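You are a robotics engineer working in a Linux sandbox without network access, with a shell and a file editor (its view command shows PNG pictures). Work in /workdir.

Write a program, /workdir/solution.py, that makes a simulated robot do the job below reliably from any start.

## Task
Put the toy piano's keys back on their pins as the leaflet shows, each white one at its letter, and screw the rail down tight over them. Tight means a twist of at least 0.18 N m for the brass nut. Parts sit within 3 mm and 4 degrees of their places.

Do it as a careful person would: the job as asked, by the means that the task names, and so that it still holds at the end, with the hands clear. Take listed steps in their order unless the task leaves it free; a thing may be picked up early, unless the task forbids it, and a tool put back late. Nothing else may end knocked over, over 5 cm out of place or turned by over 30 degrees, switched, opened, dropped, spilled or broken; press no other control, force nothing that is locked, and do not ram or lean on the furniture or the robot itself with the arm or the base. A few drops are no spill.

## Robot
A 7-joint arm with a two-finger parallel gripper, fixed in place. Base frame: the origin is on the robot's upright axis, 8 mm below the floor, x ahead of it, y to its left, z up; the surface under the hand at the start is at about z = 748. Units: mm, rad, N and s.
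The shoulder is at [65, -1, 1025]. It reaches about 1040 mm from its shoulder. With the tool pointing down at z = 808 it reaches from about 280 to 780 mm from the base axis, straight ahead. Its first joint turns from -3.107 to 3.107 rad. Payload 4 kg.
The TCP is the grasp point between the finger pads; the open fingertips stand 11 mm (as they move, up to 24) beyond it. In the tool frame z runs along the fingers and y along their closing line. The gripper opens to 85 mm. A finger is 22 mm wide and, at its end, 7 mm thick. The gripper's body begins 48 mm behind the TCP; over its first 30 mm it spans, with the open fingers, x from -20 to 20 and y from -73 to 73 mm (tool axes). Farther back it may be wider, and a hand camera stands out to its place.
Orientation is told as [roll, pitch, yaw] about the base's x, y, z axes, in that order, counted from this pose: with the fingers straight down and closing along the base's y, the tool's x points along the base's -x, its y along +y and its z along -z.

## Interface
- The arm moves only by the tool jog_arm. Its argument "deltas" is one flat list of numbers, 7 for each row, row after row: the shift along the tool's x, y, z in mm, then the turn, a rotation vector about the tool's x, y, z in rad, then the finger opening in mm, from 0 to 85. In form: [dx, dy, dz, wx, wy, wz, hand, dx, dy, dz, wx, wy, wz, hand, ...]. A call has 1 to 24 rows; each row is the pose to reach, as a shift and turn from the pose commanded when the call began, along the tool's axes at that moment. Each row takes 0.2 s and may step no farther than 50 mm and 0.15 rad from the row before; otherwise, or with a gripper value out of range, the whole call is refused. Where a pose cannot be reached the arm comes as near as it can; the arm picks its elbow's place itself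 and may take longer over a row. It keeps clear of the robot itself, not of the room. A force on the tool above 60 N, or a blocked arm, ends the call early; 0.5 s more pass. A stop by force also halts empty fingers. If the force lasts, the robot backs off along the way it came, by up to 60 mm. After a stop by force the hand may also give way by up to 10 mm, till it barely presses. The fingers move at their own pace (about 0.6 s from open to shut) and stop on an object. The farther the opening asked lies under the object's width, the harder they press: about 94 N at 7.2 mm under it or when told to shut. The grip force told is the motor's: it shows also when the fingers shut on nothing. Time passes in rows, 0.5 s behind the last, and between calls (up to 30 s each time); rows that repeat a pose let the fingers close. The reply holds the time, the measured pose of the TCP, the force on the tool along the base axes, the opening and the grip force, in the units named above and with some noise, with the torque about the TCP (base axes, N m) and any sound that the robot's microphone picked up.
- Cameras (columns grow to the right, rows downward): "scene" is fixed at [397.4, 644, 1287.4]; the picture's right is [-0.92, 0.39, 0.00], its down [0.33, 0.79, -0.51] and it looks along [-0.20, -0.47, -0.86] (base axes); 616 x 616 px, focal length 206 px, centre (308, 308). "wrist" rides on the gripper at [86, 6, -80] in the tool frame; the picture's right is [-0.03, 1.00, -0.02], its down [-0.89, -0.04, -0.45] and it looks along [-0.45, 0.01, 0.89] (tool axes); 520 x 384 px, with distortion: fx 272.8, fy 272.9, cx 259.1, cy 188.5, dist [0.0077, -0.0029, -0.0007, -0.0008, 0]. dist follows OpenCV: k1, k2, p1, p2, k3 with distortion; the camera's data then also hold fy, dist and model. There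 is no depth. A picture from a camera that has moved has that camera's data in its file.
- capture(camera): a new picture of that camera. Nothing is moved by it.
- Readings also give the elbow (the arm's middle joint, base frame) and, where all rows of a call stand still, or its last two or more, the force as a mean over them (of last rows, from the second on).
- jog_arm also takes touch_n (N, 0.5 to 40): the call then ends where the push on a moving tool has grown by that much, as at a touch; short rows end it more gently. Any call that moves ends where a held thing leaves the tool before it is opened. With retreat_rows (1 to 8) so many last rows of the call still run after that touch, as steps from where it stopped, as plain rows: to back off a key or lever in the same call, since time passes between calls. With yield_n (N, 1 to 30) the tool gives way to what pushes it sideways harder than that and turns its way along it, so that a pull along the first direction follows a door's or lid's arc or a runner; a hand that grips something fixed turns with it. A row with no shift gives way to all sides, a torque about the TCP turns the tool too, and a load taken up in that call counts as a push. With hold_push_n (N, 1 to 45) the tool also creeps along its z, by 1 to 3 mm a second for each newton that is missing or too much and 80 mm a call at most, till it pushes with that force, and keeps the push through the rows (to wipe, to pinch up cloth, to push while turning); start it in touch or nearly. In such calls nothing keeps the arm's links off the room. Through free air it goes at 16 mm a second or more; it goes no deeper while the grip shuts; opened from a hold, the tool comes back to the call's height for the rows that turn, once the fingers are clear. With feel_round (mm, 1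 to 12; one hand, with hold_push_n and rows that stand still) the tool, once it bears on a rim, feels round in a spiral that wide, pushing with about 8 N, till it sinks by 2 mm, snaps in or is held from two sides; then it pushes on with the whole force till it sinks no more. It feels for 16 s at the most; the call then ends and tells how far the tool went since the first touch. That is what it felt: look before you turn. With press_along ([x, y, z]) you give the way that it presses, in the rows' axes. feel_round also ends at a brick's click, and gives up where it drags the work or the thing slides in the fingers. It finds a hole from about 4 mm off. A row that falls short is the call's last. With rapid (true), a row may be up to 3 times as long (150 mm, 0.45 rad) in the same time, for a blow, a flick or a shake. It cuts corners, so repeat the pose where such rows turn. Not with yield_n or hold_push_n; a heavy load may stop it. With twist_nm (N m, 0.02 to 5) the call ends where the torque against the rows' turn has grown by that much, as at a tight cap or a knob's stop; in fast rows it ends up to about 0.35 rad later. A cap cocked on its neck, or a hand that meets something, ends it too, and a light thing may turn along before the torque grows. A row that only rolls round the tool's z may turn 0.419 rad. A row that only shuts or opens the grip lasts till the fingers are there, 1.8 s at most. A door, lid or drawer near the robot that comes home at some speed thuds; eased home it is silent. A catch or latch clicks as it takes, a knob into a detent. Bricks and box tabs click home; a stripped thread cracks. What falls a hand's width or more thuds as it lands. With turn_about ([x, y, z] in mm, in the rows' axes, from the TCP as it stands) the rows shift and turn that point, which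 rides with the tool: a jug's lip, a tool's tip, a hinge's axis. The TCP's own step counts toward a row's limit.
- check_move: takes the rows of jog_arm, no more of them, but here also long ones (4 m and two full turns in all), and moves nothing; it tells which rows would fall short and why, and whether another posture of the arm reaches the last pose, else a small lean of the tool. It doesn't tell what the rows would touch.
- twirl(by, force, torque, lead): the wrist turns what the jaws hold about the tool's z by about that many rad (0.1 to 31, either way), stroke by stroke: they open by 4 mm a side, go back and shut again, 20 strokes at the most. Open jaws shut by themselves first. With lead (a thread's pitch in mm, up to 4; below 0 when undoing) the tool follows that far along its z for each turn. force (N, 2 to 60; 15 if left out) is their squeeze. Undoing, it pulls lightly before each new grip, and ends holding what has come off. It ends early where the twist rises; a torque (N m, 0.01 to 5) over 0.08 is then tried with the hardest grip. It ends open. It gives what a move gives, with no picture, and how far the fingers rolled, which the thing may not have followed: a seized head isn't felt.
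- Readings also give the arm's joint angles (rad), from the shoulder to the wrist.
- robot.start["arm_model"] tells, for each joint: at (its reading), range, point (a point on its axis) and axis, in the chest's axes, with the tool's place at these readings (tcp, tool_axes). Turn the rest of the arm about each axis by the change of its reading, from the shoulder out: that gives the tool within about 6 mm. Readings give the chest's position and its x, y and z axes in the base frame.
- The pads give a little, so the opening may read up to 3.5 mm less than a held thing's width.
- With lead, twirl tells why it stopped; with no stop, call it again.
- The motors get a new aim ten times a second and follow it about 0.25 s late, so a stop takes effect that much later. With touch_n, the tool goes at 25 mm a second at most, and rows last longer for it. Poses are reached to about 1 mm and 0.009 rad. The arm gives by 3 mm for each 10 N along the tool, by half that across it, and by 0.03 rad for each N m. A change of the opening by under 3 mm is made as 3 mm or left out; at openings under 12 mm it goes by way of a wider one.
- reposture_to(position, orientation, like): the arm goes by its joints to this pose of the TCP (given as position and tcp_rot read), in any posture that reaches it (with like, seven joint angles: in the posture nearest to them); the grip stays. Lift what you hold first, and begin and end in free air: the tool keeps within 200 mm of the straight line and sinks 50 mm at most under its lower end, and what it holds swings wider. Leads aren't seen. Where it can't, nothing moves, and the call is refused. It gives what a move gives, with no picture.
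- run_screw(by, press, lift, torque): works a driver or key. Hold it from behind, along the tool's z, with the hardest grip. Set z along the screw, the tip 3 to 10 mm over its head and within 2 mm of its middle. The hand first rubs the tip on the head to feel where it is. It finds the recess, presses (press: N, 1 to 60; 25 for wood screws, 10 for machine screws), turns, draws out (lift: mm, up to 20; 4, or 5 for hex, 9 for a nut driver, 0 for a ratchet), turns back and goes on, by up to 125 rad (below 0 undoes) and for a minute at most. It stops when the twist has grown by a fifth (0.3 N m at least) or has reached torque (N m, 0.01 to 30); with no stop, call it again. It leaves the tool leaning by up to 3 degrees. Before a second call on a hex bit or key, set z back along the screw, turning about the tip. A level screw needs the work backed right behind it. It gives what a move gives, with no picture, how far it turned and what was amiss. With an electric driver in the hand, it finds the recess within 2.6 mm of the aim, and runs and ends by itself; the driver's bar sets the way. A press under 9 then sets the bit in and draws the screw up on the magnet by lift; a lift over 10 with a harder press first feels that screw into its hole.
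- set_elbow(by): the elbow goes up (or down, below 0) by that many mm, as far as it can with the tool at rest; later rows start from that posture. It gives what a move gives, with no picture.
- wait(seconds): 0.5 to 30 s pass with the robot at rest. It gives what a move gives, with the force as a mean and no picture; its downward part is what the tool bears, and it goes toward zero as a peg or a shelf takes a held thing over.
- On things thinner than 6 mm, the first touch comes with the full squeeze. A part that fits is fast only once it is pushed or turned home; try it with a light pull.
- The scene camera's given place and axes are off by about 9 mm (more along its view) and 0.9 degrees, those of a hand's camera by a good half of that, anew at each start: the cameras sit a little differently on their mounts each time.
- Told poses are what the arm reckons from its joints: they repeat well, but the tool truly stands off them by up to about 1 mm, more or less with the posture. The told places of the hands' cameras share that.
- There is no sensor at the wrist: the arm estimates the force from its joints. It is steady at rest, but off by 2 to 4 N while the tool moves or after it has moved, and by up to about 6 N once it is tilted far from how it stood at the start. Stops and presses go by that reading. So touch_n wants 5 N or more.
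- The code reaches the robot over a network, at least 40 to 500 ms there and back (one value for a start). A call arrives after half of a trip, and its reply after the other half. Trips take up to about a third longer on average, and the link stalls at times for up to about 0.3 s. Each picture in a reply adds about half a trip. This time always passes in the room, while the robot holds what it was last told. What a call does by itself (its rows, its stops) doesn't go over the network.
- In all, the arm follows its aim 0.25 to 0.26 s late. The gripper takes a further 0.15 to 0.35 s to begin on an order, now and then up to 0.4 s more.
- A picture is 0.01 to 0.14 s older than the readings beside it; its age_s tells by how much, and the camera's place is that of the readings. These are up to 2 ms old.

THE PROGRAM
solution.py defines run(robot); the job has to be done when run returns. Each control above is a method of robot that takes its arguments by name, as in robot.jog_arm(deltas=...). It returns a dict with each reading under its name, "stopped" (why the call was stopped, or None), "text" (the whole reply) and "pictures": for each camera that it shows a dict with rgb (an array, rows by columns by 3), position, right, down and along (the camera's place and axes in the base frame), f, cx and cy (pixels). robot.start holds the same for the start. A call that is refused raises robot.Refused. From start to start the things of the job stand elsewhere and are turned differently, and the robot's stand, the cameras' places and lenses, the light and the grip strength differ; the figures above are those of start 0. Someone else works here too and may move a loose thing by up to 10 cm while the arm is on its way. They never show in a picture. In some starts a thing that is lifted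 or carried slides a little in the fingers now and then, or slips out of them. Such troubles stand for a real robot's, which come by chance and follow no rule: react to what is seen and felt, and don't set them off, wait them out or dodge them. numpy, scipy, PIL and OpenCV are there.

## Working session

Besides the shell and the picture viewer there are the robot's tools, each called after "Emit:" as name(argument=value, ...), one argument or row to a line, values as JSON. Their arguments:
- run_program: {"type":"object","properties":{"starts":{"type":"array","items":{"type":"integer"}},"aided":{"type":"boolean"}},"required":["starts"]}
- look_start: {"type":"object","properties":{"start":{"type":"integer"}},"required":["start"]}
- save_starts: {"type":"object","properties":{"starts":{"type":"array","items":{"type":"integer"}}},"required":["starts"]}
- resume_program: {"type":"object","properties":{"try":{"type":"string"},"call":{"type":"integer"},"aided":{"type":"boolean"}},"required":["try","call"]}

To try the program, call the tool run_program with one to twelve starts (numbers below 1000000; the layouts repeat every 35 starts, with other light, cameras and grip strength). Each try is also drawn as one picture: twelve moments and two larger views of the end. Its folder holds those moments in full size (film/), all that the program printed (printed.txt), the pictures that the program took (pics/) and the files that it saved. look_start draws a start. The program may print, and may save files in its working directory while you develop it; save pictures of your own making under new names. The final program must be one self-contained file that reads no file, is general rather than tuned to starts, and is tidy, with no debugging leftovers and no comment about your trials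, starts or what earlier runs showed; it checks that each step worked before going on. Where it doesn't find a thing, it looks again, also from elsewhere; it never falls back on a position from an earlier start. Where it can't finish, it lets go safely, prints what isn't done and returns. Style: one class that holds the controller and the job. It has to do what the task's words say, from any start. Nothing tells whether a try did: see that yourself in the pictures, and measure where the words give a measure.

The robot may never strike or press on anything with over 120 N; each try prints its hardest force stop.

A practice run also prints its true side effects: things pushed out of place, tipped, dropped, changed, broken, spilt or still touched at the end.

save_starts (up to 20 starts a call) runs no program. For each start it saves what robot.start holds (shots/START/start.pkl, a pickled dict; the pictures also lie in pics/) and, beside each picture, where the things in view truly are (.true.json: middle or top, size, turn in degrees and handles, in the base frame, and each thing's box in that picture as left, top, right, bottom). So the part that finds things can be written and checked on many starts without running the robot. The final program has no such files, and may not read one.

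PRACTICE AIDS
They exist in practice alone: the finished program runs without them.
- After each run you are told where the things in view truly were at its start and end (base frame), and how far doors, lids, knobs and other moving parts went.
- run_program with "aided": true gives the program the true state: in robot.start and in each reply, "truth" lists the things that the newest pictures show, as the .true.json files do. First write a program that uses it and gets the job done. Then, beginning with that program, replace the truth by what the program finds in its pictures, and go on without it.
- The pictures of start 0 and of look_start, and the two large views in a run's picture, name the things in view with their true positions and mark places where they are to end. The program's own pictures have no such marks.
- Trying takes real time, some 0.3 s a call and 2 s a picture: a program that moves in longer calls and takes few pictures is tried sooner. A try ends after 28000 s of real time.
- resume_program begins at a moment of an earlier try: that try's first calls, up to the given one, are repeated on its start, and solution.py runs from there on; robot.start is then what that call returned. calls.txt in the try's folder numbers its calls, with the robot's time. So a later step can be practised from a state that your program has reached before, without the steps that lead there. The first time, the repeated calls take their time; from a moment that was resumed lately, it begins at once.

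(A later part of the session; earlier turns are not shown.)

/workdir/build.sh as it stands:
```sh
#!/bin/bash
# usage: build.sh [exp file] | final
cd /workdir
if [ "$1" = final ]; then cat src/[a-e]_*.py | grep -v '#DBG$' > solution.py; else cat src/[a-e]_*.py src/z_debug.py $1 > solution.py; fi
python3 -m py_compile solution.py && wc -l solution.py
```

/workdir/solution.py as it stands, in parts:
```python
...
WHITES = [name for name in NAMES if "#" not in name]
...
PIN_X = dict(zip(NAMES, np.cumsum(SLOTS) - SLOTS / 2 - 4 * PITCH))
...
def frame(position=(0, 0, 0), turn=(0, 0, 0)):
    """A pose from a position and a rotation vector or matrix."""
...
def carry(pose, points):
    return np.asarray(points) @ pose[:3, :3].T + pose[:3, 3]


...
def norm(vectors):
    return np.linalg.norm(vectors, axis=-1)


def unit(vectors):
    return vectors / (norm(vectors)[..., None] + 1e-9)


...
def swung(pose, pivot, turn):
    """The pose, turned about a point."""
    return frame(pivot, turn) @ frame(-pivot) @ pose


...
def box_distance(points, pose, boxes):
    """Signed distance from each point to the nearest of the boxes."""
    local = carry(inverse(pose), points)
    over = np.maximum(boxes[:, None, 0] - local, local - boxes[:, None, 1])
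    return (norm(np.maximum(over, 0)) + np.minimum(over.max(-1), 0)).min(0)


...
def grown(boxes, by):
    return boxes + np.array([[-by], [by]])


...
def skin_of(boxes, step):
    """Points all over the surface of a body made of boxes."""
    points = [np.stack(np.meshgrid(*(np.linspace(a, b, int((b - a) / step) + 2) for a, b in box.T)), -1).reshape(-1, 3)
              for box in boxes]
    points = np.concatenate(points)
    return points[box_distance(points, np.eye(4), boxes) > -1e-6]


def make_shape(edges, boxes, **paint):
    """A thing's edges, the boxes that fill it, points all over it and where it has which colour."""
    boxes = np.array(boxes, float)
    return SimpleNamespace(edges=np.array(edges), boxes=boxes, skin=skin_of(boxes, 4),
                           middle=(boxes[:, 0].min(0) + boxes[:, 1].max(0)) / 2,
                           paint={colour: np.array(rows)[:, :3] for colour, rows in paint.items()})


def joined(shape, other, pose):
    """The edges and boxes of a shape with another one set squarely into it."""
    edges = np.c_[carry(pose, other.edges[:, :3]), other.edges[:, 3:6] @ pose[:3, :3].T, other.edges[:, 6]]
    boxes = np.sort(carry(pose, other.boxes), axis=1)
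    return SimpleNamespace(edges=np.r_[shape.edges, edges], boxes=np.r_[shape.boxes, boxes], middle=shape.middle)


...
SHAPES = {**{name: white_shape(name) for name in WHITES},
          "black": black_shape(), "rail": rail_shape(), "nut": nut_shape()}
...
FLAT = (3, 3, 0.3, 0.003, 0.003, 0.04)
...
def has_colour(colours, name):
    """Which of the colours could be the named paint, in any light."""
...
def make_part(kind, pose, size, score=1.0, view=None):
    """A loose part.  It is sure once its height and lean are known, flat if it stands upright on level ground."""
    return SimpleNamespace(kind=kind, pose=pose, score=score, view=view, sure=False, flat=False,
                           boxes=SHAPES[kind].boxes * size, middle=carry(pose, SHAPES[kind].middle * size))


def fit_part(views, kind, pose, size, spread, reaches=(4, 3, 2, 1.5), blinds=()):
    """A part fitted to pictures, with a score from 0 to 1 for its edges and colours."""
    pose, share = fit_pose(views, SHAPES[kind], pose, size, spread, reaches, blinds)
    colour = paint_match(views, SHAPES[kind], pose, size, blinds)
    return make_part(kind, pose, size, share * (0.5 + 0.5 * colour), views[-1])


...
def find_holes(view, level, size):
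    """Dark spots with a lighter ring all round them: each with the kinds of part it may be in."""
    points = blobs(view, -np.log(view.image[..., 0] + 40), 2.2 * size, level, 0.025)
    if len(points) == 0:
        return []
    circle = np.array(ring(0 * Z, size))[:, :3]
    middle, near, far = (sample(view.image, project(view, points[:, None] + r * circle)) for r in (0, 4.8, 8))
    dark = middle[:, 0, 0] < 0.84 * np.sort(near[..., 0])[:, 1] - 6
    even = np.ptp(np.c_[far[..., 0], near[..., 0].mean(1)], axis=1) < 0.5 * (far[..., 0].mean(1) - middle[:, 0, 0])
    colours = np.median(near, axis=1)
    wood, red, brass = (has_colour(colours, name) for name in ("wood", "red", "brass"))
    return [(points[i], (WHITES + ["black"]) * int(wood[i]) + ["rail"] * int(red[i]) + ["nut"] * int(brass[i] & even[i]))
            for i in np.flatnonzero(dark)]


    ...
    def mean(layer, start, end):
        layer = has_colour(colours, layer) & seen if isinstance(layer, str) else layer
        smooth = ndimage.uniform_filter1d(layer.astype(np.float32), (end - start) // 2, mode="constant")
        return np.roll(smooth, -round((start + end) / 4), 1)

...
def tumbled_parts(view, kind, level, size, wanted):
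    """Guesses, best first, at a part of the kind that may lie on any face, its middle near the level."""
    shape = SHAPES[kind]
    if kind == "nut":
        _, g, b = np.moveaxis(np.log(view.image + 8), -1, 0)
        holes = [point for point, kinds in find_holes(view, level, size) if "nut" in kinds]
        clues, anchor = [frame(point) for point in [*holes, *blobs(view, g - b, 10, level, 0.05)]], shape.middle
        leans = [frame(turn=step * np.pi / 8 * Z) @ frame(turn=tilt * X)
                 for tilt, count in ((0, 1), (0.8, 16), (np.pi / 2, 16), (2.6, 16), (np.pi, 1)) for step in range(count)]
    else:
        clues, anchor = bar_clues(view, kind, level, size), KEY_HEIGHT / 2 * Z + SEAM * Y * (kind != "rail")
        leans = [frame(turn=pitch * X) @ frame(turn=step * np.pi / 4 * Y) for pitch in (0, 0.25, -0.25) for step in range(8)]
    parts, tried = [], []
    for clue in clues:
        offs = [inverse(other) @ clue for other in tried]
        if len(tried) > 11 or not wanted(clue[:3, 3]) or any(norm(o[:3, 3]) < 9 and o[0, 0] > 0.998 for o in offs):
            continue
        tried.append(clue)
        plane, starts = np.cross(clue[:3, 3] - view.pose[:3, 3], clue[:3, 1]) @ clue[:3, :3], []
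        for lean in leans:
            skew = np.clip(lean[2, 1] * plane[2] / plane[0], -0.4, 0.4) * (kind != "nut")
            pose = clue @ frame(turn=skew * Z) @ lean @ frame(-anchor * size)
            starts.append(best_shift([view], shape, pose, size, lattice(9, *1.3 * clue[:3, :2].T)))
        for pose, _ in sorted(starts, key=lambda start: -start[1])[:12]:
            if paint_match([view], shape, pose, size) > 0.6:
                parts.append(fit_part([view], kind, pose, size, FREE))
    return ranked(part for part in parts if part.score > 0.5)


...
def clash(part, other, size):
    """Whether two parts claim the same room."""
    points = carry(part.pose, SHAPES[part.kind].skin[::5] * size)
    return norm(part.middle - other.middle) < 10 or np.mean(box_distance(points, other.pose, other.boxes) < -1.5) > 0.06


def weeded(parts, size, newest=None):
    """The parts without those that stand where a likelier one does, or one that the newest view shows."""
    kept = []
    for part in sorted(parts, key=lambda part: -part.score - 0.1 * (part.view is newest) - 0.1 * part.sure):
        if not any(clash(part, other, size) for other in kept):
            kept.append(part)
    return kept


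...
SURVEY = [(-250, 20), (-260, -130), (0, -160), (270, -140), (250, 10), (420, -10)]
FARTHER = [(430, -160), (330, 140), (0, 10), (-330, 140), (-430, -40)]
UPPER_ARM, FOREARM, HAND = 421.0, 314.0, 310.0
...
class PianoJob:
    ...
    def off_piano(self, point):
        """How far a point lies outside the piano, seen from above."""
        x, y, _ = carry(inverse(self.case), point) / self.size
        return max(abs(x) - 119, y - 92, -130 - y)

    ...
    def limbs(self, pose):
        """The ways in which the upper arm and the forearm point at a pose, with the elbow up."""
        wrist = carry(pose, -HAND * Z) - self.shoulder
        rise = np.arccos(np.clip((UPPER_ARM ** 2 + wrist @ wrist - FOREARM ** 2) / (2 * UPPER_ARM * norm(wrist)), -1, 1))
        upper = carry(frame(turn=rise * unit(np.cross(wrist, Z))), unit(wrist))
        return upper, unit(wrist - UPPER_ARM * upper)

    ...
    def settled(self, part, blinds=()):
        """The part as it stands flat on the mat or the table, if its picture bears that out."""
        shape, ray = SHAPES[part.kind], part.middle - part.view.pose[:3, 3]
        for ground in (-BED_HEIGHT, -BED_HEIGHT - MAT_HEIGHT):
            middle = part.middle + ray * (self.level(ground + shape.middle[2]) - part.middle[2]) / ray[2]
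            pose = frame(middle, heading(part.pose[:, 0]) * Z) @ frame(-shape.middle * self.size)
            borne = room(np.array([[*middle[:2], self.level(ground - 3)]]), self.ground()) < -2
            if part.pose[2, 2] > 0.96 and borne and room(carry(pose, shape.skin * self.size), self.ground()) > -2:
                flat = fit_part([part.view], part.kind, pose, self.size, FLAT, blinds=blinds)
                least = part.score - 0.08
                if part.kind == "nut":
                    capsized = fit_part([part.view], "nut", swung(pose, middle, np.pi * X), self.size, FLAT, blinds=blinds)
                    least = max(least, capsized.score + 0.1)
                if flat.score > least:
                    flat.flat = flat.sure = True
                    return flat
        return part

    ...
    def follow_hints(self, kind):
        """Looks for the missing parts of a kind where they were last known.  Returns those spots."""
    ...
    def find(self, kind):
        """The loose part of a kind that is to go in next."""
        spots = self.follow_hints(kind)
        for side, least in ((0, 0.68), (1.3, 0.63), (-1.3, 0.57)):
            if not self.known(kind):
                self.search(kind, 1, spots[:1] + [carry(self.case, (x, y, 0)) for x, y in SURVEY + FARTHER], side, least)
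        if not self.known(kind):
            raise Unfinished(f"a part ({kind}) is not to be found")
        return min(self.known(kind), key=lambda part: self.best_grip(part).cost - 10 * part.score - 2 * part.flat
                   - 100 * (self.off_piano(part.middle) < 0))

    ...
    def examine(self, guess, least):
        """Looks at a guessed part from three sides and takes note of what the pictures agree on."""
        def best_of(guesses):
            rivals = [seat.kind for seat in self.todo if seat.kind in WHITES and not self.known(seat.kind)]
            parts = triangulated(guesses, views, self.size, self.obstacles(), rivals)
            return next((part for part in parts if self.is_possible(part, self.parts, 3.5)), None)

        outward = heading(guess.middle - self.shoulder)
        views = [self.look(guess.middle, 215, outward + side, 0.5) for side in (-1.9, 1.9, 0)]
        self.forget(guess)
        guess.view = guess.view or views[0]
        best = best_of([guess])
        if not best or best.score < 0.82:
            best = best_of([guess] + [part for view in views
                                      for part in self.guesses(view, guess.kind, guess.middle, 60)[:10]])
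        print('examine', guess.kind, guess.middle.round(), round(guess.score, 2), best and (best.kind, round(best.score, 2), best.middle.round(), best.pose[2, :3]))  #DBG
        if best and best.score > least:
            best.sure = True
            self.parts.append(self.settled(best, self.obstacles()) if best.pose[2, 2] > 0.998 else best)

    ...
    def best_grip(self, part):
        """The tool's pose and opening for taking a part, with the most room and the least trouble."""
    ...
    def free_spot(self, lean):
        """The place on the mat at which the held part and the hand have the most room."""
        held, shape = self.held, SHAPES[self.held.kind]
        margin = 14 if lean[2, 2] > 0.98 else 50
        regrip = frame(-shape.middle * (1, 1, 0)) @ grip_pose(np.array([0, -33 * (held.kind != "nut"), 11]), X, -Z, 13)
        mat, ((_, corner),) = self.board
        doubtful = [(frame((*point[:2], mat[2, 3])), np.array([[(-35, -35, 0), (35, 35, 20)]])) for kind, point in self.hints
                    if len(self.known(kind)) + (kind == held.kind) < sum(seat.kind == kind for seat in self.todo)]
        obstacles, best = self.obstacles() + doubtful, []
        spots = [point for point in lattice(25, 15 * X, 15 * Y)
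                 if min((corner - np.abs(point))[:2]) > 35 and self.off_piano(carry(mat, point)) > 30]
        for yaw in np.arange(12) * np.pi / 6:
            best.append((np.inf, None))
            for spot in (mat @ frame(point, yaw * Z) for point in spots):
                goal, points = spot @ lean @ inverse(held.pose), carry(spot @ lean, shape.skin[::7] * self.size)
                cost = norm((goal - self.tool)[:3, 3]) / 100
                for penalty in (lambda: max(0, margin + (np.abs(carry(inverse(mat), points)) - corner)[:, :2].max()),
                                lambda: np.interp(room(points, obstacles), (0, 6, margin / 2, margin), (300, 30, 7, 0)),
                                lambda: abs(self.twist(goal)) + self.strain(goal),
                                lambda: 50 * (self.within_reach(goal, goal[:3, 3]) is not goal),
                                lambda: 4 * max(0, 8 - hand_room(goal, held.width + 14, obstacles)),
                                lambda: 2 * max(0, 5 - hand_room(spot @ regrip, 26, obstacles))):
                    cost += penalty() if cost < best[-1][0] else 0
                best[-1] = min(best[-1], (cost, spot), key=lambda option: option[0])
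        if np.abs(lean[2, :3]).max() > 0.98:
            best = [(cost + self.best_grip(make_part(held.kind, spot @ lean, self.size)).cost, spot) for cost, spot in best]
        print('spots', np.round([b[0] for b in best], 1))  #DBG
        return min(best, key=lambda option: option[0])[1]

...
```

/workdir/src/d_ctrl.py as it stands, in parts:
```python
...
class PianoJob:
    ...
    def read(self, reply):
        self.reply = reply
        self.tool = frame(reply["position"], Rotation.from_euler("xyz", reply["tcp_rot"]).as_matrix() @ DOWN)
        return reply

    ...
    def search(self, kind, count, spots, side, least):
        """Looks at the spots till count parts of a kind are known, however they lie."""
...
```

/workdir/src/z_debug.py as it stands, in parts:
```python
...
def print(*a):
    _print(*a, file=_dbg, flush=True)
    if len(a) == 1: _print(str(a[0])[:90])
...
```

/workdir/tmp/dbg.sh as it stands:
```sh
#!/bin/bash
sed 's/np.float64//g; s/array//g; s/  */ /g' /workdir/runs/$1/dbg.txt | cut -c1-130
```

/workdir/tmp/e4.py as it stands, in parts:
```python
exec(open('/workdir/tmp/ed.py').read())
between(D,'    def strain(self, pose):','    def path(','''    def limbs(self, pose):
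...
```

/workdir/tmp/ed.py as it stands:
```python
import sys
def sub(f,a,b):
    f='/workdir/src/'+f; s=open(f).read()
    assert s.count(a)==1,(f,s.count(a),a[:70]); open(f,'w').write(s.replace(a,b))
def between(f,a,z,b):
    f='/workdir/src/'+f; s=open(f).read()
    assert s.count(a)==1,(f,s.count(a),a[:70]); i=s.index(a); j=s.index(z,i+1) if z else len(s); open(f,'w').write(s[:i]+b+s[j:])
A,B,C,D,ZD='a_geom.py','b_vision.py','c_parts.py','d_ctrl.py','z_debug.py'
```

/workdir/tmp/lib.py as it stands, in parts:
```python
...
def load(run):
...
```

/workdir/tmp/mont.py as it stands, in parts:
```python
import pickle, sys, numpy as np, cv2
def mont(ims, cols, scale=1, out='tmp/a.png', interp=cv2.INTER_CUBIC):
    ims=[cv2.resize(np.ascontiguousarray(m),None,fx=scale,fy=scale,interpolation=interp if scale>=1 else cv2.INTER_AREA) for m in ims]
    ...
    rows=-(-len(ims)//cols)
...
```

```bash
cd /workdir && f=runs/021_start42/dbg.txt; a=$(grep -n 'DROP key A#' $f | cut -d: -f1); tail -n +$a $f | grep -v '^   case' | sed 's/np.float64//; s/array//g' | cut -c1-150
```

```text
DROP key A# [ -5. -27.  60.]
key A#: dropped
examine black [243. 238. 745.] 0.96 ('black', (0.23), ([190., 259., 740.]), ([ 1.  ,  0.06, -0.03]))
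examine black [235. 246. 745.] 0.96 ('black', (0.3), ([226., 230., 748.]), ([ 1. , -0.1, -0. ]))
examine black [411. 406. 765.] 0.92 ('black', (0.53), ([417., 401., 787.]), ([ 0.99, -0.03,  0.14]))
examine black [411. 406. 775.] 0.88 ('black', (0.54), ([389., 369., 788.]), ([ 0.01, -0.04,  1.  ]))
examine black [242. 239. 745.] 0.86 ('black', (0.35), ([313., 232., 762.]), ([ 0.83, -0.25,  0.5 ]))
examine black [235. 247. 745.] 0.86 ('black', (0.45), ([229., 215., 746.]), ([ 1.  ,  0.09, -0.  ]))
examine black [378. 440. 788.] 0.85 ('black', (0.6), ([415., 400., 786.]), ([ 0.95, -0.27,  0.16]))
examine black [359. 459. 790.] 0.82 ('black', (0.53), ([357., 462., 786.]), ([-0.96,  0.27,  0.1 ]))
examine black [403. 414. 795.] 0.82 ('black', (0.59), ([374., 452., 785.]), ([0.99, 0.07, 0.13]))
examine black [437. 382. 786.] 0.81 ('black', (0.68), ([429., 387., 777.]), ([-0.02, -0.03,  1.  ]))
black pick 0.68 [36.  -1.2  0.5] [-0.02 -0.03  1.  ] cost 26.2 free -4.5 [  0. -28.  35.] t 743.0
key A#: the fingers didn't get round it
examine black [429. 387. 777.] 0.68 ('black', (0.76), ([429., 387., 776.]), ([-0.,  0.,  1.]))
black pick 0.76 [36.1 -0.3  0. ] [-0.  0.  1.] cost 27.2 free -4.3 [ -0. -43.  35.] t 778.6
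key A#: the fingers didn't get round it
examine black [429. 387. 776.] 0.76 ('black', (0.75), ([429., 387., 776.]), ([0.03, 0.01, 1.  ]))
black pick 0.75 [36.7 -1.  -0.3] [0.03 0.01 1.  ] cost 30.5 free -4.9 [ 0. 23. 35.] t 814.2
key A#: the fingers didn't get round it
examine black [429. 387. 776.] 0.75 ('black', (0.51), ([410., 384., 802.]), ([ 0.  , -0.02,  1.  ]))
key A#: it is no longer where it was
examine black [365. 409. 788.] 0.82 ('black', (0.58), ([416., 400., 788.]), ([0.98, 0.  , 0.22]))
examine black [382. 390. 786.] 0.73 ('black', (0.57), ([400., 415., 794.]), ([-0.07,  0.12,  0.99]))
examine black [425. 398. 798.] 0.85 ('black', (0.58), ([390., 367., 790.]), ([-0.05, -0.01,  1.  ]))
examine black [405. 412. 786.] 0.81 ('black', (0.56), ([407., 410., 786.]), ([-1.  , -0.05, -0.07]))
examine black [351. 420. 797.] 0.89 ('black', (0.56), ([350., 469., 786.]), ([ 0.99,  0.01, -0.12]))
examine black [405. 413. 787.] 0.83 ('black', (0.56), ([405., 418., 793.]), ([0.02, 0.12, 0.99]))
examine black [116. 343. 748.] 0.81 ('black', (0.31), ([121., 307., 761.]), ([ 0.69,  0.28, -0.67]))
examine black [361. 462. 787.] 0.78 ('black', (0.54), ([395., 421., 788.]), ([ 0.7 , -0.24, -0.67]))
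examine black [395. 378. 786.] 0.78 ('black', (0.56), ([402., 414., 792.]), ([-0.01,  0.02,  1.  ]))
examine black [423. 351. 790.] 0.74 ('black', (0.55), ([431., 399., 787.]), ([-0.98, -0.13, -0.16]))
examine black [380. 311. 789.] 0.66 ('black', (0.57), ([409., 370., 793.]), ([-0.92, -0.02,  0.4 ]))
examine black [339. 439. 788.] 0.85 ('black', (0.58), ([357., 462., 788.]), ([-0.98,  0.05,  0.2 ]))
examine black [405. 417. 801.] 0.84 ('black', (0.57), ([417., 402., 791.]), ([ 0.83, -0.03, -0.56]))
examine black [403. 411. 788.] 0.83 ('black', (0.62), ([402., 415., 792.]), ([-0.03,  0.05,  1.  ]))
examine black [254. 212. 754.] 0.8 ('black', (0.28), ([273., 236., 776.]), ([-0.98, -0.22,  0.04]))
examine black [375. 436. 791.] 0.79 ('black', (0.53), ([406., 410., 785.]), ([-0.99, -0.  , -0.13]))
examine black [383. 392. 786.] 0.74 ('black', (0.56), ([352., 411., 796.]), ([0.97, 0.07, 0.21]))
examine black [390. 374. 790.] 0.73 ('black', (0.58), ([406., 417., 793.]), ([-0.01,  0.01,  1.  ]))
examine black [424. 398. 794.] 0.91 ('black', (0.56), ([397., 421., 785.]), ([ 1.  , -0.  , -0.06]))
examine black [433. 375. 788.] 0.89 ('black', (0.59), ([420., 404., 789.]), ([0.99, 0.07, 0.11]))
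black pick 0.59 [31.6  4.3 26.2] [0.99 0.07 0.11] cost 9.5 free 4.6 [26. 23.  9.] t 1564.0
key A#: the fingers didn't close on it
examine black [420. 404. 789.] 0.59 ('black', (0.6), ([390., 367., 789.]), ([-0.12, -0.01,  0.99]))
black pick 0.6 [ 24.9 -68.9  13.4] [-0.12 -0.01  0.99] cost 2.2 free 3.5 [  0. -28.  35.] t 1600.2
   held [ -0.3 -12.1 -18.1 -24.4   0.    0.2] 0.38
key A#: it has slid in the fingers
spots [1.5 2.2 3.  3.5 4.2 4.5 4.6 3.9 3.4 2.8 2.3 1.6]
lay aside [164.9   7.4 -18.6] lean [0. 0.] [0. 0. 1.]
black pick 0.92 [167.9 -59.9 -18.7] flat cost 0.3 free 11.7 [ -0. -28.  35.] t 1665.9
   held [ 0.1  0.  -0.  -0.  -0.  -0.3] 0.87
   held [-0.1 -0.  -0.1 -0.1 -0.  -0.1] 0.93
   held [-0.  -0.  -0.1 -0.   0.   0. ] 0.89
   down 7.7 7.5 [0.1, -0.6, 1.1]
   seated [-0.4  0.1 -1.4  0.7 -0.1  0.8] 0.87
rail pick 0.95 [  -5.9 -160.2  -18.4] flat cost 0.1 free 5.9 [-0. 19. 33.] t 1692.0
   held [-0.2  0.3  0.1  0.2  0.  -0. ] 0.86
   held [-0.1  0.  -0.   0.  -0.  -0.1] 0.97
   held [-0.   0.  -0.3  0.1  0.  -0. ] 0.92
   down -0.0 0.5 [0.7, 0.9, -0.5]
   seated [ 0.1  0.1 -1.2  0.3  0.2  0.1] 0.88
examine nut [503.  31. 748.] 0.95 ('nut', (0.94), ([505.,  33., 752.]), ([0.  , 0.03, 1.  ]))
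nut pick 0.94 [ 346.1 -202.2  -17.6] [0.   0.03 1.  ] cost 0.0 free 7.4 [ 0.  0. 28.] t 1728.2
   held [-1.7  0.2 -1.8  0.  -0.4  0. ] 0.81
   held [-2.6  0.3 -2.7 -0.1 -0.2  0. ] 0.87
   down 7.1 6.5 [1.2, -3.5, 1.5]
   seated [ 0.1  0.1  6.7  1.4  0.2 -0. ] 0.9
examine nut [546.  69. 747.] 0.92 ('nut', (0.94), ([547.,  72., 751.]), ([0., 0., 1.]))
nut pick 0.94 [ 347.7 -144.5  -17.6] [0. 0. 1.] cost 0.1 free 7.0 [ 0.  0. 28.] t 1764.4
DROP treble nut [162. -16.  64.]
treble nut: dropped
nut pick 0.87 [162.9 -17.  -18.7] flat cost 0.1 free 5.8 [ 0. -0. 28.] t 1782.3
treble nut: the fingers didn't close on it
Stopped: too many pictures. Not done: treble nut.
```

```bash
cd /workdir && cat tmp/lib.py | head -40; cat > tmp/rp.py <<'E'
import re,sys
for l in open(f'/workdir/runs/{sys.argv[1]}/replies.txt').read().split('\n')[int(sys.argv[2])-1:int(sys.argv[3])]:
    if not l: continue
    if ' PIC ' in l: print(*l.split()[:3]); continue
    g=lambda p:(re.search(p,l) or [0,''])[1].replace(', ',',')
    print(l.split()[0], '/'.join(l.split()[2].split('/')[-4:-2]), g(r'stopped=(.{0,70}?)(?: clock|$|;)') or g(r'stopped=(.{70})'), g(r'clock=(\S+)'), g(r' position=(\[.*?\])'), 'F'+g(r' force=(\[.*?\])'), g(r'opening=(\S+)'))
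E
grep -n 'dropper/grip' runs/021_start42/replies.txt | cut -d: -f1 | tr '\n' ' '; for s in 42 46 48; do grep -h -A3 DROP runs/021_start$s/dbg.txt | grep -v '^   \|dropped\|^--' | sed 's/np.float64//; s/array//g' | cut -c1-110; done
```

```text
import sys,pickle,time,json,glob,os; sys.path.insert(0,'/workdir/tmp')
from mont import mont
for _f in sorted(glob.glob('/workdir/src/[a-e]_*.py')): exec(compile(open(_f).read(),_f,'exec'))
np.set_printoptions(precision=2, suppress=True, linewidth=200)
def draw(v,shape,pose,size,sc=1,im=None,col=(0,255,0)):
    if im is None: im=cv2.resize(v.image.astype(np.uint8),None,fx=sc,fy=sc,interpolation=cv2.INTER_CUBIC)
    f=find_edges(v,shape,pose,size,2)
    if f:
        for p in project(v,carry(pose,f.points*size)): cv2.circle(im,tuple(np.round(((p+.5)*sc-.5)*16).astype(int)),10,col,-1,cv2.LINE_AA,4)
    return im
def load(run):
    L=pickle.load(open(f'/workdir/runs/{run}/log.pkl','rb')); V=[]
    st=L[-1]['state']
    for l in L:
        p=dict(l['pic']); p['rgb']=cv2.imdecode(p['png'],1)
        v=make_view(p); v.l=l
        if l['cam']=='wrist':
            v.pose=v.told@st['mount']; v.tool=v.told@inverse(st['bracket']); v.blinds=[(v.tool,grown(hand_boxes(l['opening']),1.5))]
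        V.append(v)
    return V,SimpleNamespace(**st)
def recal(V,st):
    vs=V[2:8]
    poses=[fit_pose([v],case_shape(),st.case,st.size,(3,3,3,.02,.02,.02),(3,2,1.5))[0] for v in vs]
    st.case,st.size,st.mount,sh=calibrate(vs,poses,st.size,st.mount)
    for v in V:
        if v.l['cam']=='wrist': v.pose=v.told@st.mount
    return sh
PN=('white piano key', 'black piano key', 'stop rail', 'brass nut')
def tpose(t,size):
    off={'w':36,'bl':13.5}.get(t['name'][:1] if t['name'][0]=='w' else t['name'][:2],0)*size
    return frame((*t['centre'][:2],t['foot_top_z'][0]),np.radians(t['yaw']+90*(t['name']=='stop rail'))*Z)@frame((0,off,0))
def dboxes(v,pose,boxes,sc,im=None,col=(255,255,0)):
    if im is None: im=cv2.resize(v.image.astype(np.uint8),None,fx=sc,fy=sc,interpolation=cv2.INTER_CUBIC)
    for b in boxes:
        C=np.array([[b[i,0],b[j,1],b[k,2]] for i in (0,1) for j in (0,1) for k in (0,1)])
        for a in range(8):
            for d in (1,2,4):
                if not a&d:
                    P=carry(pose,np.linspace(C[a],C[a|d],12)); ok=carry(inverse(v.pose),P)[:,2]>15
                    if ok.sum()>1: cv2.polylines(im,[np.round(((project(v,P[ok])+.5)*sc-.5)*16).astype(np.int32)],False,col,1,cv2.LINE_AA,4)
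155 156 259 260 296 297 752 753 DROP key B [141. -35.  59.]
B pick 0.99 [142.5 -28.8 -18.5] flat cost 2.9 free 2.4 [ -0. -36.  35.] t 237.2
DROP key G# [ 66. -32.  60.]
examine black [425. 345. 799.] 0.85 ('black', (0.87), ([426., 344., 800.]), ([0.  , 0.15, 0.99]))
black pick 0.87 [ 65.9 -31.   26.3] [0.   0.15 0.99] cost 0.0 free 14.3 [ -0. -28.  35.] t 385.7
DROP key A# [ -5. -27.  60.]
examine black [243. 238. 745.] 0.96 ('black', (0.23), ([190., 259., 740.]), ([ 1.  ,  0.06, -0.03]))
examine black [235. 246. 745.] 0.96 ('black', (0.3), ([226., 230., 748.]), ([ 1. , -0.1, -0. ]))
DROP treble nut [162. -16.  64.]
nut pick 0.87 [162.9 -17.  -18.7] flat cost 0.1 free 5.8 [ 0. -0. 28.] t 1782.3
treble nut: the fingers didn't close on it
DROP key high C [35.  7. 60.]
examine high C [300. 434. 806.] 0.99 ('high C', (0.92), ([300., 434., 806.]), ([0.01, 0.14, 0.99]))
high C pick 0.92 [33.1  3.6 30.7] [0.01 0.14 0.99] cost 0.0 free 19.3 [ -0. -35.  35.] t 285.8
DROP key C# [ 14. -33.  57.]
examine black [277. 422. 795.] 0.94 ('black', (0.77), ([276., 422., 794.]), ([-1.  ,  0.01,  0.03]))
black pick 0.77 [ 19.  -39.3  22.3] [-1.    0.01  0.03] cost 0.8 free 2.7 [-20. -35.  14.] t 345.0
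DROP rail [ -6. -36.  62.]
examine rail [347. 569. 748.] 0.81 ('rail', (0.26), ([330., 517., 794.]), ([-1.  ,  0.01, -0.02]))
examine rail [344. 544. 795.] 0.73 ('rail', (0.32), ([335., 578., 766.]), ([ 0.98, -0.  , -0.21]))
DROP bass nut [-88.  10.  61.]
examine nut [337. 444. 804.] 0.87 ('nut', (0.6), ([291., 484., 797.]), ([-0.  ,  1.  , -0.01]))
examine nut [380. 465. 793.] 0.86 ('nut', (0.51), ([382., 464., 783.]), ([ 0.  ,  0.97, -0.23]))
DROP key E [-50.   2.  58.]
examine E [335. 390. 810.] 0.99 ('E', (0.96), ([335., 390., 810.]), ([-0.  ,  0.13,  0.99]))
E pick 0.96 [-52.1   2.   30.5] [-0.    0.13  0.99] cost 0.0 free 18.6 [ -0. -35.  35.] t 135.2
DROP key D# [-64.  -4.  58.]
examine black [347. 397. 804.] 0.89 ('black', (0.85), ([354., 391., 806.]), ([-0.97,  0.18, -0.18]))
black pick 0.85 [-59.6  -9.2  35.5] [-0.97  0.18 -0.18] cost 0.1 free 3.0 [-23. -23.  14.] t 392.6
DROP key A# [77. -3. 59.]
examine black [449. 312. 806.] 0.87 ('black', (0.93), ([448., 312., 806.]), ([-0.,  0.,  1.]))
black pick 0.93 [77.8  0.2 16.8] [-0.  0.  1.] cost 0.0 free 11.0 [ -0. -28.  35.] t 632.0
DROP treble nut [124.  16.  63.]
examine nut [509. 294. 767.] 0.98 ('nut', (0.85), ([509., 294., 766.]), ([ 0.  , -0.01, -1.  ]))
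nut pick 0.85 [135.8  16.2  -2.9] [ 0.   -0.01 -1.  ] cost 0.5 free 4.4 [ -3.  -3. -14.] t 755.5
```

```bash
cd /workdir && python3 tmp/rp.py 021_start42 294 308; a=$(grep -n 'DROP rail' runs/021_start46/dbg.txt | cut -d: -f1); tail -n +$a runs/021_start46/dbg.txt | grep -v '^   case\|^spots' | sed 's/np.float64//; s/array//g' | cut -c1-130;  a=$(grep -n 'nut pick' runs/021_start48/dbg.txt | head -1| cut -d: -f1); echo; tail -n +$a runs/021_start48/dbg.txt | grep -v '^   case\|^spots' | sed 's/np.float64//; s/array//g' | cut -c1-130
```

```text
294 dropper/travel None 420.7 [210.0,448.6,856.5] F[-0.2,-0.6,-1.2] 12.1
295 dropper/travel None 425.9 [370.2,388.4,857.3] F[0.0,-1.9,0.7] 12.1
296 dropper/grip None 427.2 [370.2,388.4,857.4] F[0.0,-2.0,1.0] 25.2
297 dropper/grip None 428.6 [370.2,388.4,857.3] F[0.1,-2.1,1.0] 6.0
298 look_from/travel None 430.4 [342.8,343.4,966.2] F[0.4,-2.2,-2.2] 6.0
299 PIC 85
300 look_from/travel None 437.6 [233.6,233.1,881.7] F[-0.8,-1.9,-0.6] 6.0
301 PIC 86
302 look_from/travel None 443.1 [244.4,245.4,882.1] F[-1.8,-0.5,-0.2] 6.0
303 look_from/travel None 445.3 [246.6,248.3,881.8] F[-1.2,-1.6,0.7] 6.0
304 PIC 87
305 look_from/travel None 449.4 [250.8,231.6,881.5] F[0.0,-2.1,-0.6] 6.0
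306 PIC 88
307 look_from/travel None 460.4 [226.9,240.0,881.8] F[1.2,-1.1,-1.1] 6.0
308 PIC 89
DROP rail [ -6. -36.  62.]
rail: dropped
examine rail [347. 569. 748.] 0.81 ('rail', (0.26), ([330., 517., 794.]), ([-1.  ,  0.01, -0.02]))
examine rail [344. 544. 795.] 0.73 ('rail', (0.32), ([335., 578., 766.]), ([ 0.98, -0.  , -0.21]))
examine rail [264. 459. 807.] 0.98 ('rail', (0.98), ([265., 458., 807.]), ([ 0.01,  0.  , -1.  ]))
rail pick 0.98 [ -5.7 -35.9  44.3] [ 0.01  0.   -1.  ] cost 7.1 free 9.4 [  0.  19. -16.] t 722.0
rail: it has to be taken another way
lay aside [231.5 -52.2   0.3] lean [123.  57.] [ 0.84  0.   -0.54]
rail pick 0.98 [214. -52. -18.] flat cost 0.0 free 9.4 [ 0. 19. 33.] t 759.9
   held [ 0.   0.1  0.1 -0.1  0.   0. ] 0.86
   held [-0.   0.1 -0.7  0.   0.  -0.1] 0.82
   held [-0.1  0.2 -1.   1.2 -0.  -0.1] 0.82
   down 1.2 0.5 [3.7, 2.7, 0.6]
   seated [-0.2  0.3 -1.9  1.8 -0.5  0.1] 0.77
   felt [1.1 1.1]
nut pick 0.93 [ 118.8 -214.5  -18.2] flat cost 0.0 free 5.7 [ 0.  0. 28.] t 802.1
   held [ 0.4  0.3 -0.2  0.1 -0.1 -0. ] 0.83
DROP bass nut [-88.  10.  61.]
bass nut: dropped
examine nut [337. 444. 804.] 0.87 ('nut', (0.6), ([291., 484., 797.]), ([-0.  ,  1.  , -0.01]))
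examine nut [380. 465. 793.] 0.86 ('nut', (0.51), ([382., 464., 783.]), ([ 0.  ,  0.97, -0.23]))
examine nut [238. 528. 799.] 0.86 ('nut', (0.53), ([248., 526., 804.]), ([0.01, 1.  , 0.02]))
examine nut [319. 514. 790.] 0.78 ('nut', (0.56), ([331., 460., 798.]), ([ 0.02,  0.99, -0.15]))
nut pick 0.88 [ 169.8 -212.   -18.2] flat cost 0.0 free 5.7 [ 0.  0. 28.] t 916.9
   held [ 0.2 -0.4 -0.2 -0.2 -0.1 -0. ] 0.92
   held [-0.2  0.5 -1.4 -0.1 -0.  -0. ] 0.94
   held [-0.2  0.4 -1.4 -0.1 -0.1 -0. ] 0.97
   down 5.9 6.5 [0.7, -0.4, -0.8]
   seated [ 0.2 -0.   5.7  0.7  0.4 -0. ] 0.92
examine nut [187. 428. 793.] 0.93 ('nut', (0.91), ([187., 483., 799.]), ([0.24, 0.7 , 0.67]))
nut pick 0.91 [-79.  -63.2  22.7] [0.24 0.7  0.67] cost 0.3 free 3.6 [ 1.  4. 29.] t 1011.5
   held [ 0.1  0.2 -1.3  0.1 -0.1 -0. ] 0.97
   held [ 0.3  0.6 -1.   0.2 -0.1  0. ] 0.97
   down 6.5 6.5 [2.1, -0.1, 0.3]
   seated [-0.   0.   6.2  0.4  0.3 -0. ] 0.95

nut pick 0.97 [ 381.4 -140.3  -27.1] flat cost 0.1 free 5.7 [ 0.  0. 28.] t 697.8
   held [-0.7  0.1 -0.1 -0.  -0.2  0. ] 0.91
   held [-1.5  0.1 -1.   0.  -0.2  0. ] 0.98
   held [-1.6  0.2 -1.1  0.  -0.2  0. ] 0.99
   down 6.9 6.5 [0.8, 0.8, 2.8]
   seated [0.3 0.1 6.8 1.2 0.6 0. ] 0.92
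nut pick 0.96 [365.9 -80.6 -27.1] flat cost 0.4 free 5.7 [ 0.  0. 28.] t 720.1
   held [-0.3  0.  -0.2 -0.2 -0.2 -0. ] 0.97
DROP treble nut [124.  16.  63.]
treble nut: dropped
examine nut [509. 294. 767.] 0.98 ('nut', (0.85), ([509., 294., 766.]), ([ 0.  , -0.01, -1.  ]))
nut pick 0.85 [135.8  16.2  -2.9] [ 0.   -0.01 -1.  ] cost 0.5 free 4.4 [ -3.  -3. -14.] t 755.5
treble nut: it has to be taken another way
lay aside [194.1  18.   -1.8] lean [109.  36.] [-0.67 -0.67 -0.32]
examine nut [555. 259. 766.] 0.93 ('nut', (0.63), ([558., 261., 770.]), ([0.  , 0.76, 0.65]))
examine nut [589. 348. 776.] 0.87 ('nut', (0.64), ([529., 401., 786.]), ([-0.01,  0.99,  0.11]))
examine nut [555. 259. 770.] 0.95 ('nut', (0.78), ([555., 260., 770.]), ([0.03, 1.  , 0.06]))
nut pick 0.78 [190.3  16.1  -5.7] [0.03 1.   0.06] cost 8.9 free 8.6 [ 1. 19. 14.] t 865.6
treble nut: it has to be taken another way
lay aside [185.3  24.4 -13.7] lean [38. 40.] [0.02 0.61 0.79]
nut pick 0.89 [189.6  24.5 -18.3] flat cost 0.0 free 5.8 [ 0.  0. 28.] t 915.1
   held [-0.4 -0.5 -0.2  0.1 -0.2 -0. ] 0.99
   held [-0.8 -0.8 -0.7  0.1 -0.   0. ] 0.94
   held [-0.2 -0.3  0.1  0.  -0.   0. ] 0.95
   down 6.6 6.5 [-0.9, 1.3, 1.3]
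   seated [-0.2 -0.   6.3  0.7 -0.6  0. ] 0.94
```

```bash
cd /workdir && cat tmp/mont.py | head -12; python3 - <<'E'
exec(open('/workdir/tmp/lib.py').read())
V,st=load('021_start42')
for i in range(83,92):
    print(i,V[i].l['clock'],V[i].l['tag'],[ (np.round(t['centre']).tolist()) for t in V[i].l['truth'] if t['name']=='black piano key' and abs(t['centre'][2]-776)>1.5])
mont([V[i].image.astype(np.uint8) for i in (85,86)],2,1,'/workdir/tmp/v.png')
E
```

```text
import pickle, sys, numpy as np, cv2
def mont(ims, cols, scale=1, out='tmp/a.png', interp=cv2.INTER_CUBIC):
    ims=[cv2.resize(np.ascontiguousarray(m),None,fx=scale,fy=scale,interpolation=interp if scale>=1 else cv2.INTER_AREA) for m in ims]
    h=max(m.shape[0] for m in ims); w=max(m.shape[1] for m in ims)
    rows=-(-len(ims)//cols)
    W=np.zeros((rows*h,cols*w,3),np.uint8)
    for i,m in enumerate(ims):
        if m.ndim==2: m=np.dstack([m]*3)
        W[h*(i//cols):h*(i//cols)+m.shape[0],w*(i%cols):w*(i%cols)+m.shape[1]]=m
    cv2.imwrite(out,W[...,::-1])
if __name__=='__main__':
    L=pickle.load(open(sys.argv[1]+'/log.pkl','rb'))
83 413.1 pick/close_in/look_from/snap/snap [[204.0, 434.0, 759.0]]
84 418.8 install/pick/measure_hold/snap/snap [[204.0, 434.0, 759.0]]
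85 430.4 search/look/look_from/snap/snap [[137.0, 153.0, 52.0]]
86 437.6 examine/look/look_from/snap/snap [[137.0, 153.0, 52.0]]
87 445.3 examine/look/look_from/snap/snap [[137.0, 153.0, 52.0]]
88 449.4 examine/look/look_from/snap/snap [[137.0, 153.0, 52.0]]
89 460.4 examine/look/look_from/snap/snap [[137.0, 153.0, 52.0]]
90 468.1 examine/look/look_from/snap/snap [[137.0, 153.0, 52.0]]
91 472.2 examine/look/look_from/snap/snap [[137.0, 153.0, 52.0]]
```

View /workdir/tmp/v.png

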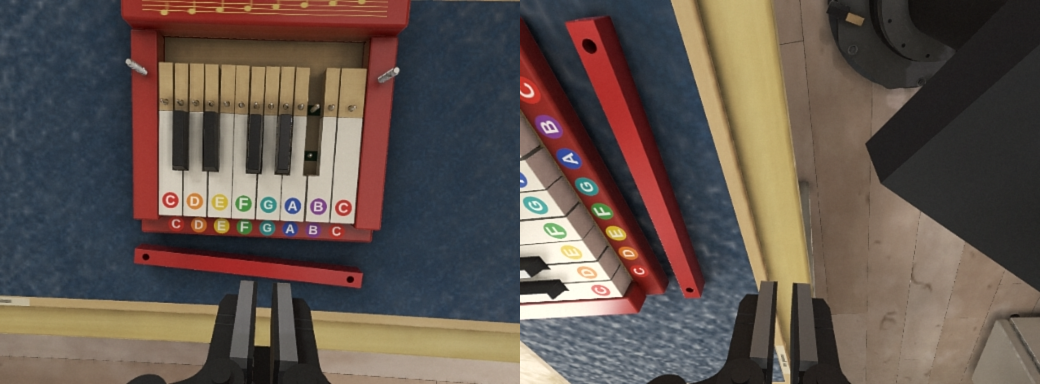

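```bash
cd /workdir && python3 - <<'E'
exec(open('tmp/ed.py').read())
between(A,'''    """A thing's edges, the boxes that fill it''','''def joined''','''    """A thing's edges, the boxes that fill it, points on and just under its surface, and its colours."""
    boxes = np.array(boxes, float)
    return SimpleNamespace(edges=np.array(edges), boxes=boxes, middle=(boxes[:, 0].min(0) + boxes[:, 1].max(0)) / 2,
                           skin=skin_of(boxes, 4), core=skin_of(grown(boxes, -1), 4)[::5],
                           paint={colour: np.array(rows)[:, :3] for colour, rows in paint.items()})


''')
between(C,'''    points = carry(part.pose, SHAPES[part.kind].skin[::5] * size)
    return norm(part.middle - other.middle)''','''def weeded''','''    depths = -box_distance(carry(part.pose, SHAPES[part.kind].core * size), other.pose, other.boxes)
    return norm(part.middle - other.middle) < 10 or np.mean(depths > 0.5) > 0.06


''')
sub(D,'''        if best and best.score > least:
            best.sure = True''','''        # The piano's many edges lend a wrong guess a fair score.
        if best and best.score > max(least, 0.67 * (self.off_piano(best.middle) < 0)):
            best.sure = True''')
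E
python3 - <<'E'
exec(open('/workdir/tmp/lib.py').read())
s=.96
a=make_part('A',frame((PIN_X['A']*s,0,0)),s)
for d in [(0,0,0),(1,-1,.5),(0,0,5),(0,0,14),(0,0,16),(0,0,17),(11.5,0,0),(10,0,0),(13,0,0)]:
    print(d,clash(make_part('black',frame(d)@a.pose,s),a,s),end='; ')
E
./build.sh final; python3 -m pyflakes solution.py 2>&1 | head; awk 'length>120{print FILENAME": "FNR": "length}' solution.py; python3 - <<'E'
import re,ast
s=open('/workdir/solution.py').read(); t=ast.parse(s)
names={n.name for n in ast.walk(t) if isinstance(n,(ast.FunctionDef,ast.ClassDef))}|{n.id for n in ast.walk(t) if isinstance(n,ast.Name) and isinstance(n.ctx,ast.Store)}|{a.arg for n in ast.walk(t) if isinstance(n,ast.arguments) for a in n.args}
print([n for n in names if len(re.findall(r'\b'+n+r'\b',s))<2])
for f in ast.walk(t):
    if isinstance(f,ast.FunctionDef):
        st={n.id for n in ast.walk(f) if isinstance(n,ast.Name) and isinstance(n.ctx,ast.Store)}|{a.arg for a in f.args.args}
        ld={n.id for n in ast.walk(f) if isinstance(n,ast.Name) and isinstance(n.ctx,ast.Load)}
        if st-ld-{'_','self'}: print(f.name,st-ld-{'_','self'})
E
grep -n 'print\|show(' solution.py
```

```text
(0, 0, 0) True; (1, -1, 0.5) True; (0, 0, 5) True; (0, 0, 14) True; (0, 0, 16) False; (0, 0, 17) False; (11.5, 0, 0) False; (10, 0, 0) True; (13, 0, 0) False; 1607 solution.py
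python3.13: No module named pyflakes
solution.py: 663: 121
solution.py: 742: 121
solution.py: 745: 125
solution.py: 982: 121
solution.py: 1203: 123
solution.py: 1231: 121
solution.py: 1305: 122
solution.py: 1445: 125
solution.py: 1464: 124
['__init__']
875:            print(f"Stopped: {trouble}. Not done: {', '.join(seat.name for seat in self.todo)}.")
899:                print(f"{seat.name}: {setback}")
```

```bash
cd /workdir && python3 - <<'E'
exec(open('tmp/ed.py').read())
sub(C,'''    wood, red, brass = (has_colour(colours, name) for name in ("wood", "red", "brass"))
    return [(points[i], (WHITES + ["black"]) * int(wood[i]) + ["rail"] * int(red[i]) + ["nut"] * int(brass[i] & even[i]))
''','''    key, rail, nut = has_colour(colours, "wood"), has_colour(colours, "red"), has_colour(colours, "brass") & even
    return [(points[i], (WHITES + ["black"]) * int(key[i]) + ["rail"] * int(rail[i]) + ["nut"] * int(nut[i]))
''')
sub(C,'''        leans = [frame(turn=step * np.pi / 8 * Z) @ frame(turn=tilt * X)
                 for tilt, count in ((0, 1), (0.8, 16), (np.pi / 2, 16), (2.6, 16), (np.pi, 1)) for step in range(count)]
''','''        leans = [frame(turn=step * np.pi / 8 * Z) @ frame(turn=tilt * X)
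                 for tilt in (0, 0.8, np.pi / 2, 2.6, np.pi) for step in range(16 if 0 < tilt < np.pi else 1)]
''')
sub(C,'''        leans = [frame(turn=pitch * X) @ frame(turn=step * np.pi / 4 * Y) for pitch in (0, 0.25, -0.25) for step in range(8)]
''','''        leans = [frame(turn=pitch * X) @ frame(turn=step * np.pi / 4 * Y)
                 for pitch in (0, 0.25, -0.25) for step in range(8)]
''')
sub(D,'''        rise = np.arccos(np.clip((UPPER_ARM ** 2 + wrist @ wrist - FOREARM ** 2) / (2 * UPPER_ARM * norm(wrist)), -1, 1))
        upper = carry(frame(turn=rise * unit(np.cross(wrist, Z))), unit(wrist))
''','''        cosine = (UPPER_ARM ** 2 + wrist @ wrist - FOREARM ** 2) / (2 * UPPER_ARM * norm(wrist))
        upper = carry(frame(turn=np.arccos(np.clip(cosine, -1, 1)) * unit(np.cross(wrist, Z))), unit(wrist))
''')
sub(D,'''                    capsized = fit_part([part.view], "nut", swung(pose, middle, np.pi * X), self.size, FLAT, blinds=blinds)
                    least = max(least, capsized.score + 0.1)
''','''                    capsized = swung(pose, middle, np.pi * X)
                    rival = fit_part([part.view], "nut", capsized, self.size, FLAT, blinds=blinds)
                    least = max(least, rival.score + 0.1)
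''')
sub(D,'''        spots = self.follow_hints(kind)
''','''        spots = self.follow_hints(kind)[:1] + [carry(self.case, (x, y, 0)) for x, y in SURVEY + FARTHER]
''')
sub(D,'''                self.search(kind, 1, spots[:1] + [carry(self.case, (x, y, 0)) for x, y in SURVEY + FARTHER], side, least)
''','''                self.search(kind, 1, spots, side, least)
''')
sub(D,'''        doubtful = [(frame((*point[:2], mat[2, 3])), np.array([[(-35, -35, 0), (35, 35, 20)]])) for kind, point in self.hints
''','''        doubtful = [(frame((*point[:2], mat[2, 3])), np.array([[(-35, -35, 0), (35, 35, 20)]]))
                    for kind, point in self.hints
''')
sub(D,'''            best = [(cost + self.best_grip(make_part(held.kind, spot @ lean, self.size)).cost, spot) for cost, spot in best]
''','''            best = [(cost + self.best_grip(make_part(held.kind, spot @ lean, self.size)).cost, spot)
                    for cost, spot in best]
''')
E
./build.sh final; awk 'length>120{print FILENAME": "FNR": "length}' solution.py; cp solution.py tmp/final_v1.py
```

```text
1611 solution.py
solution.py: 1307: 122
```

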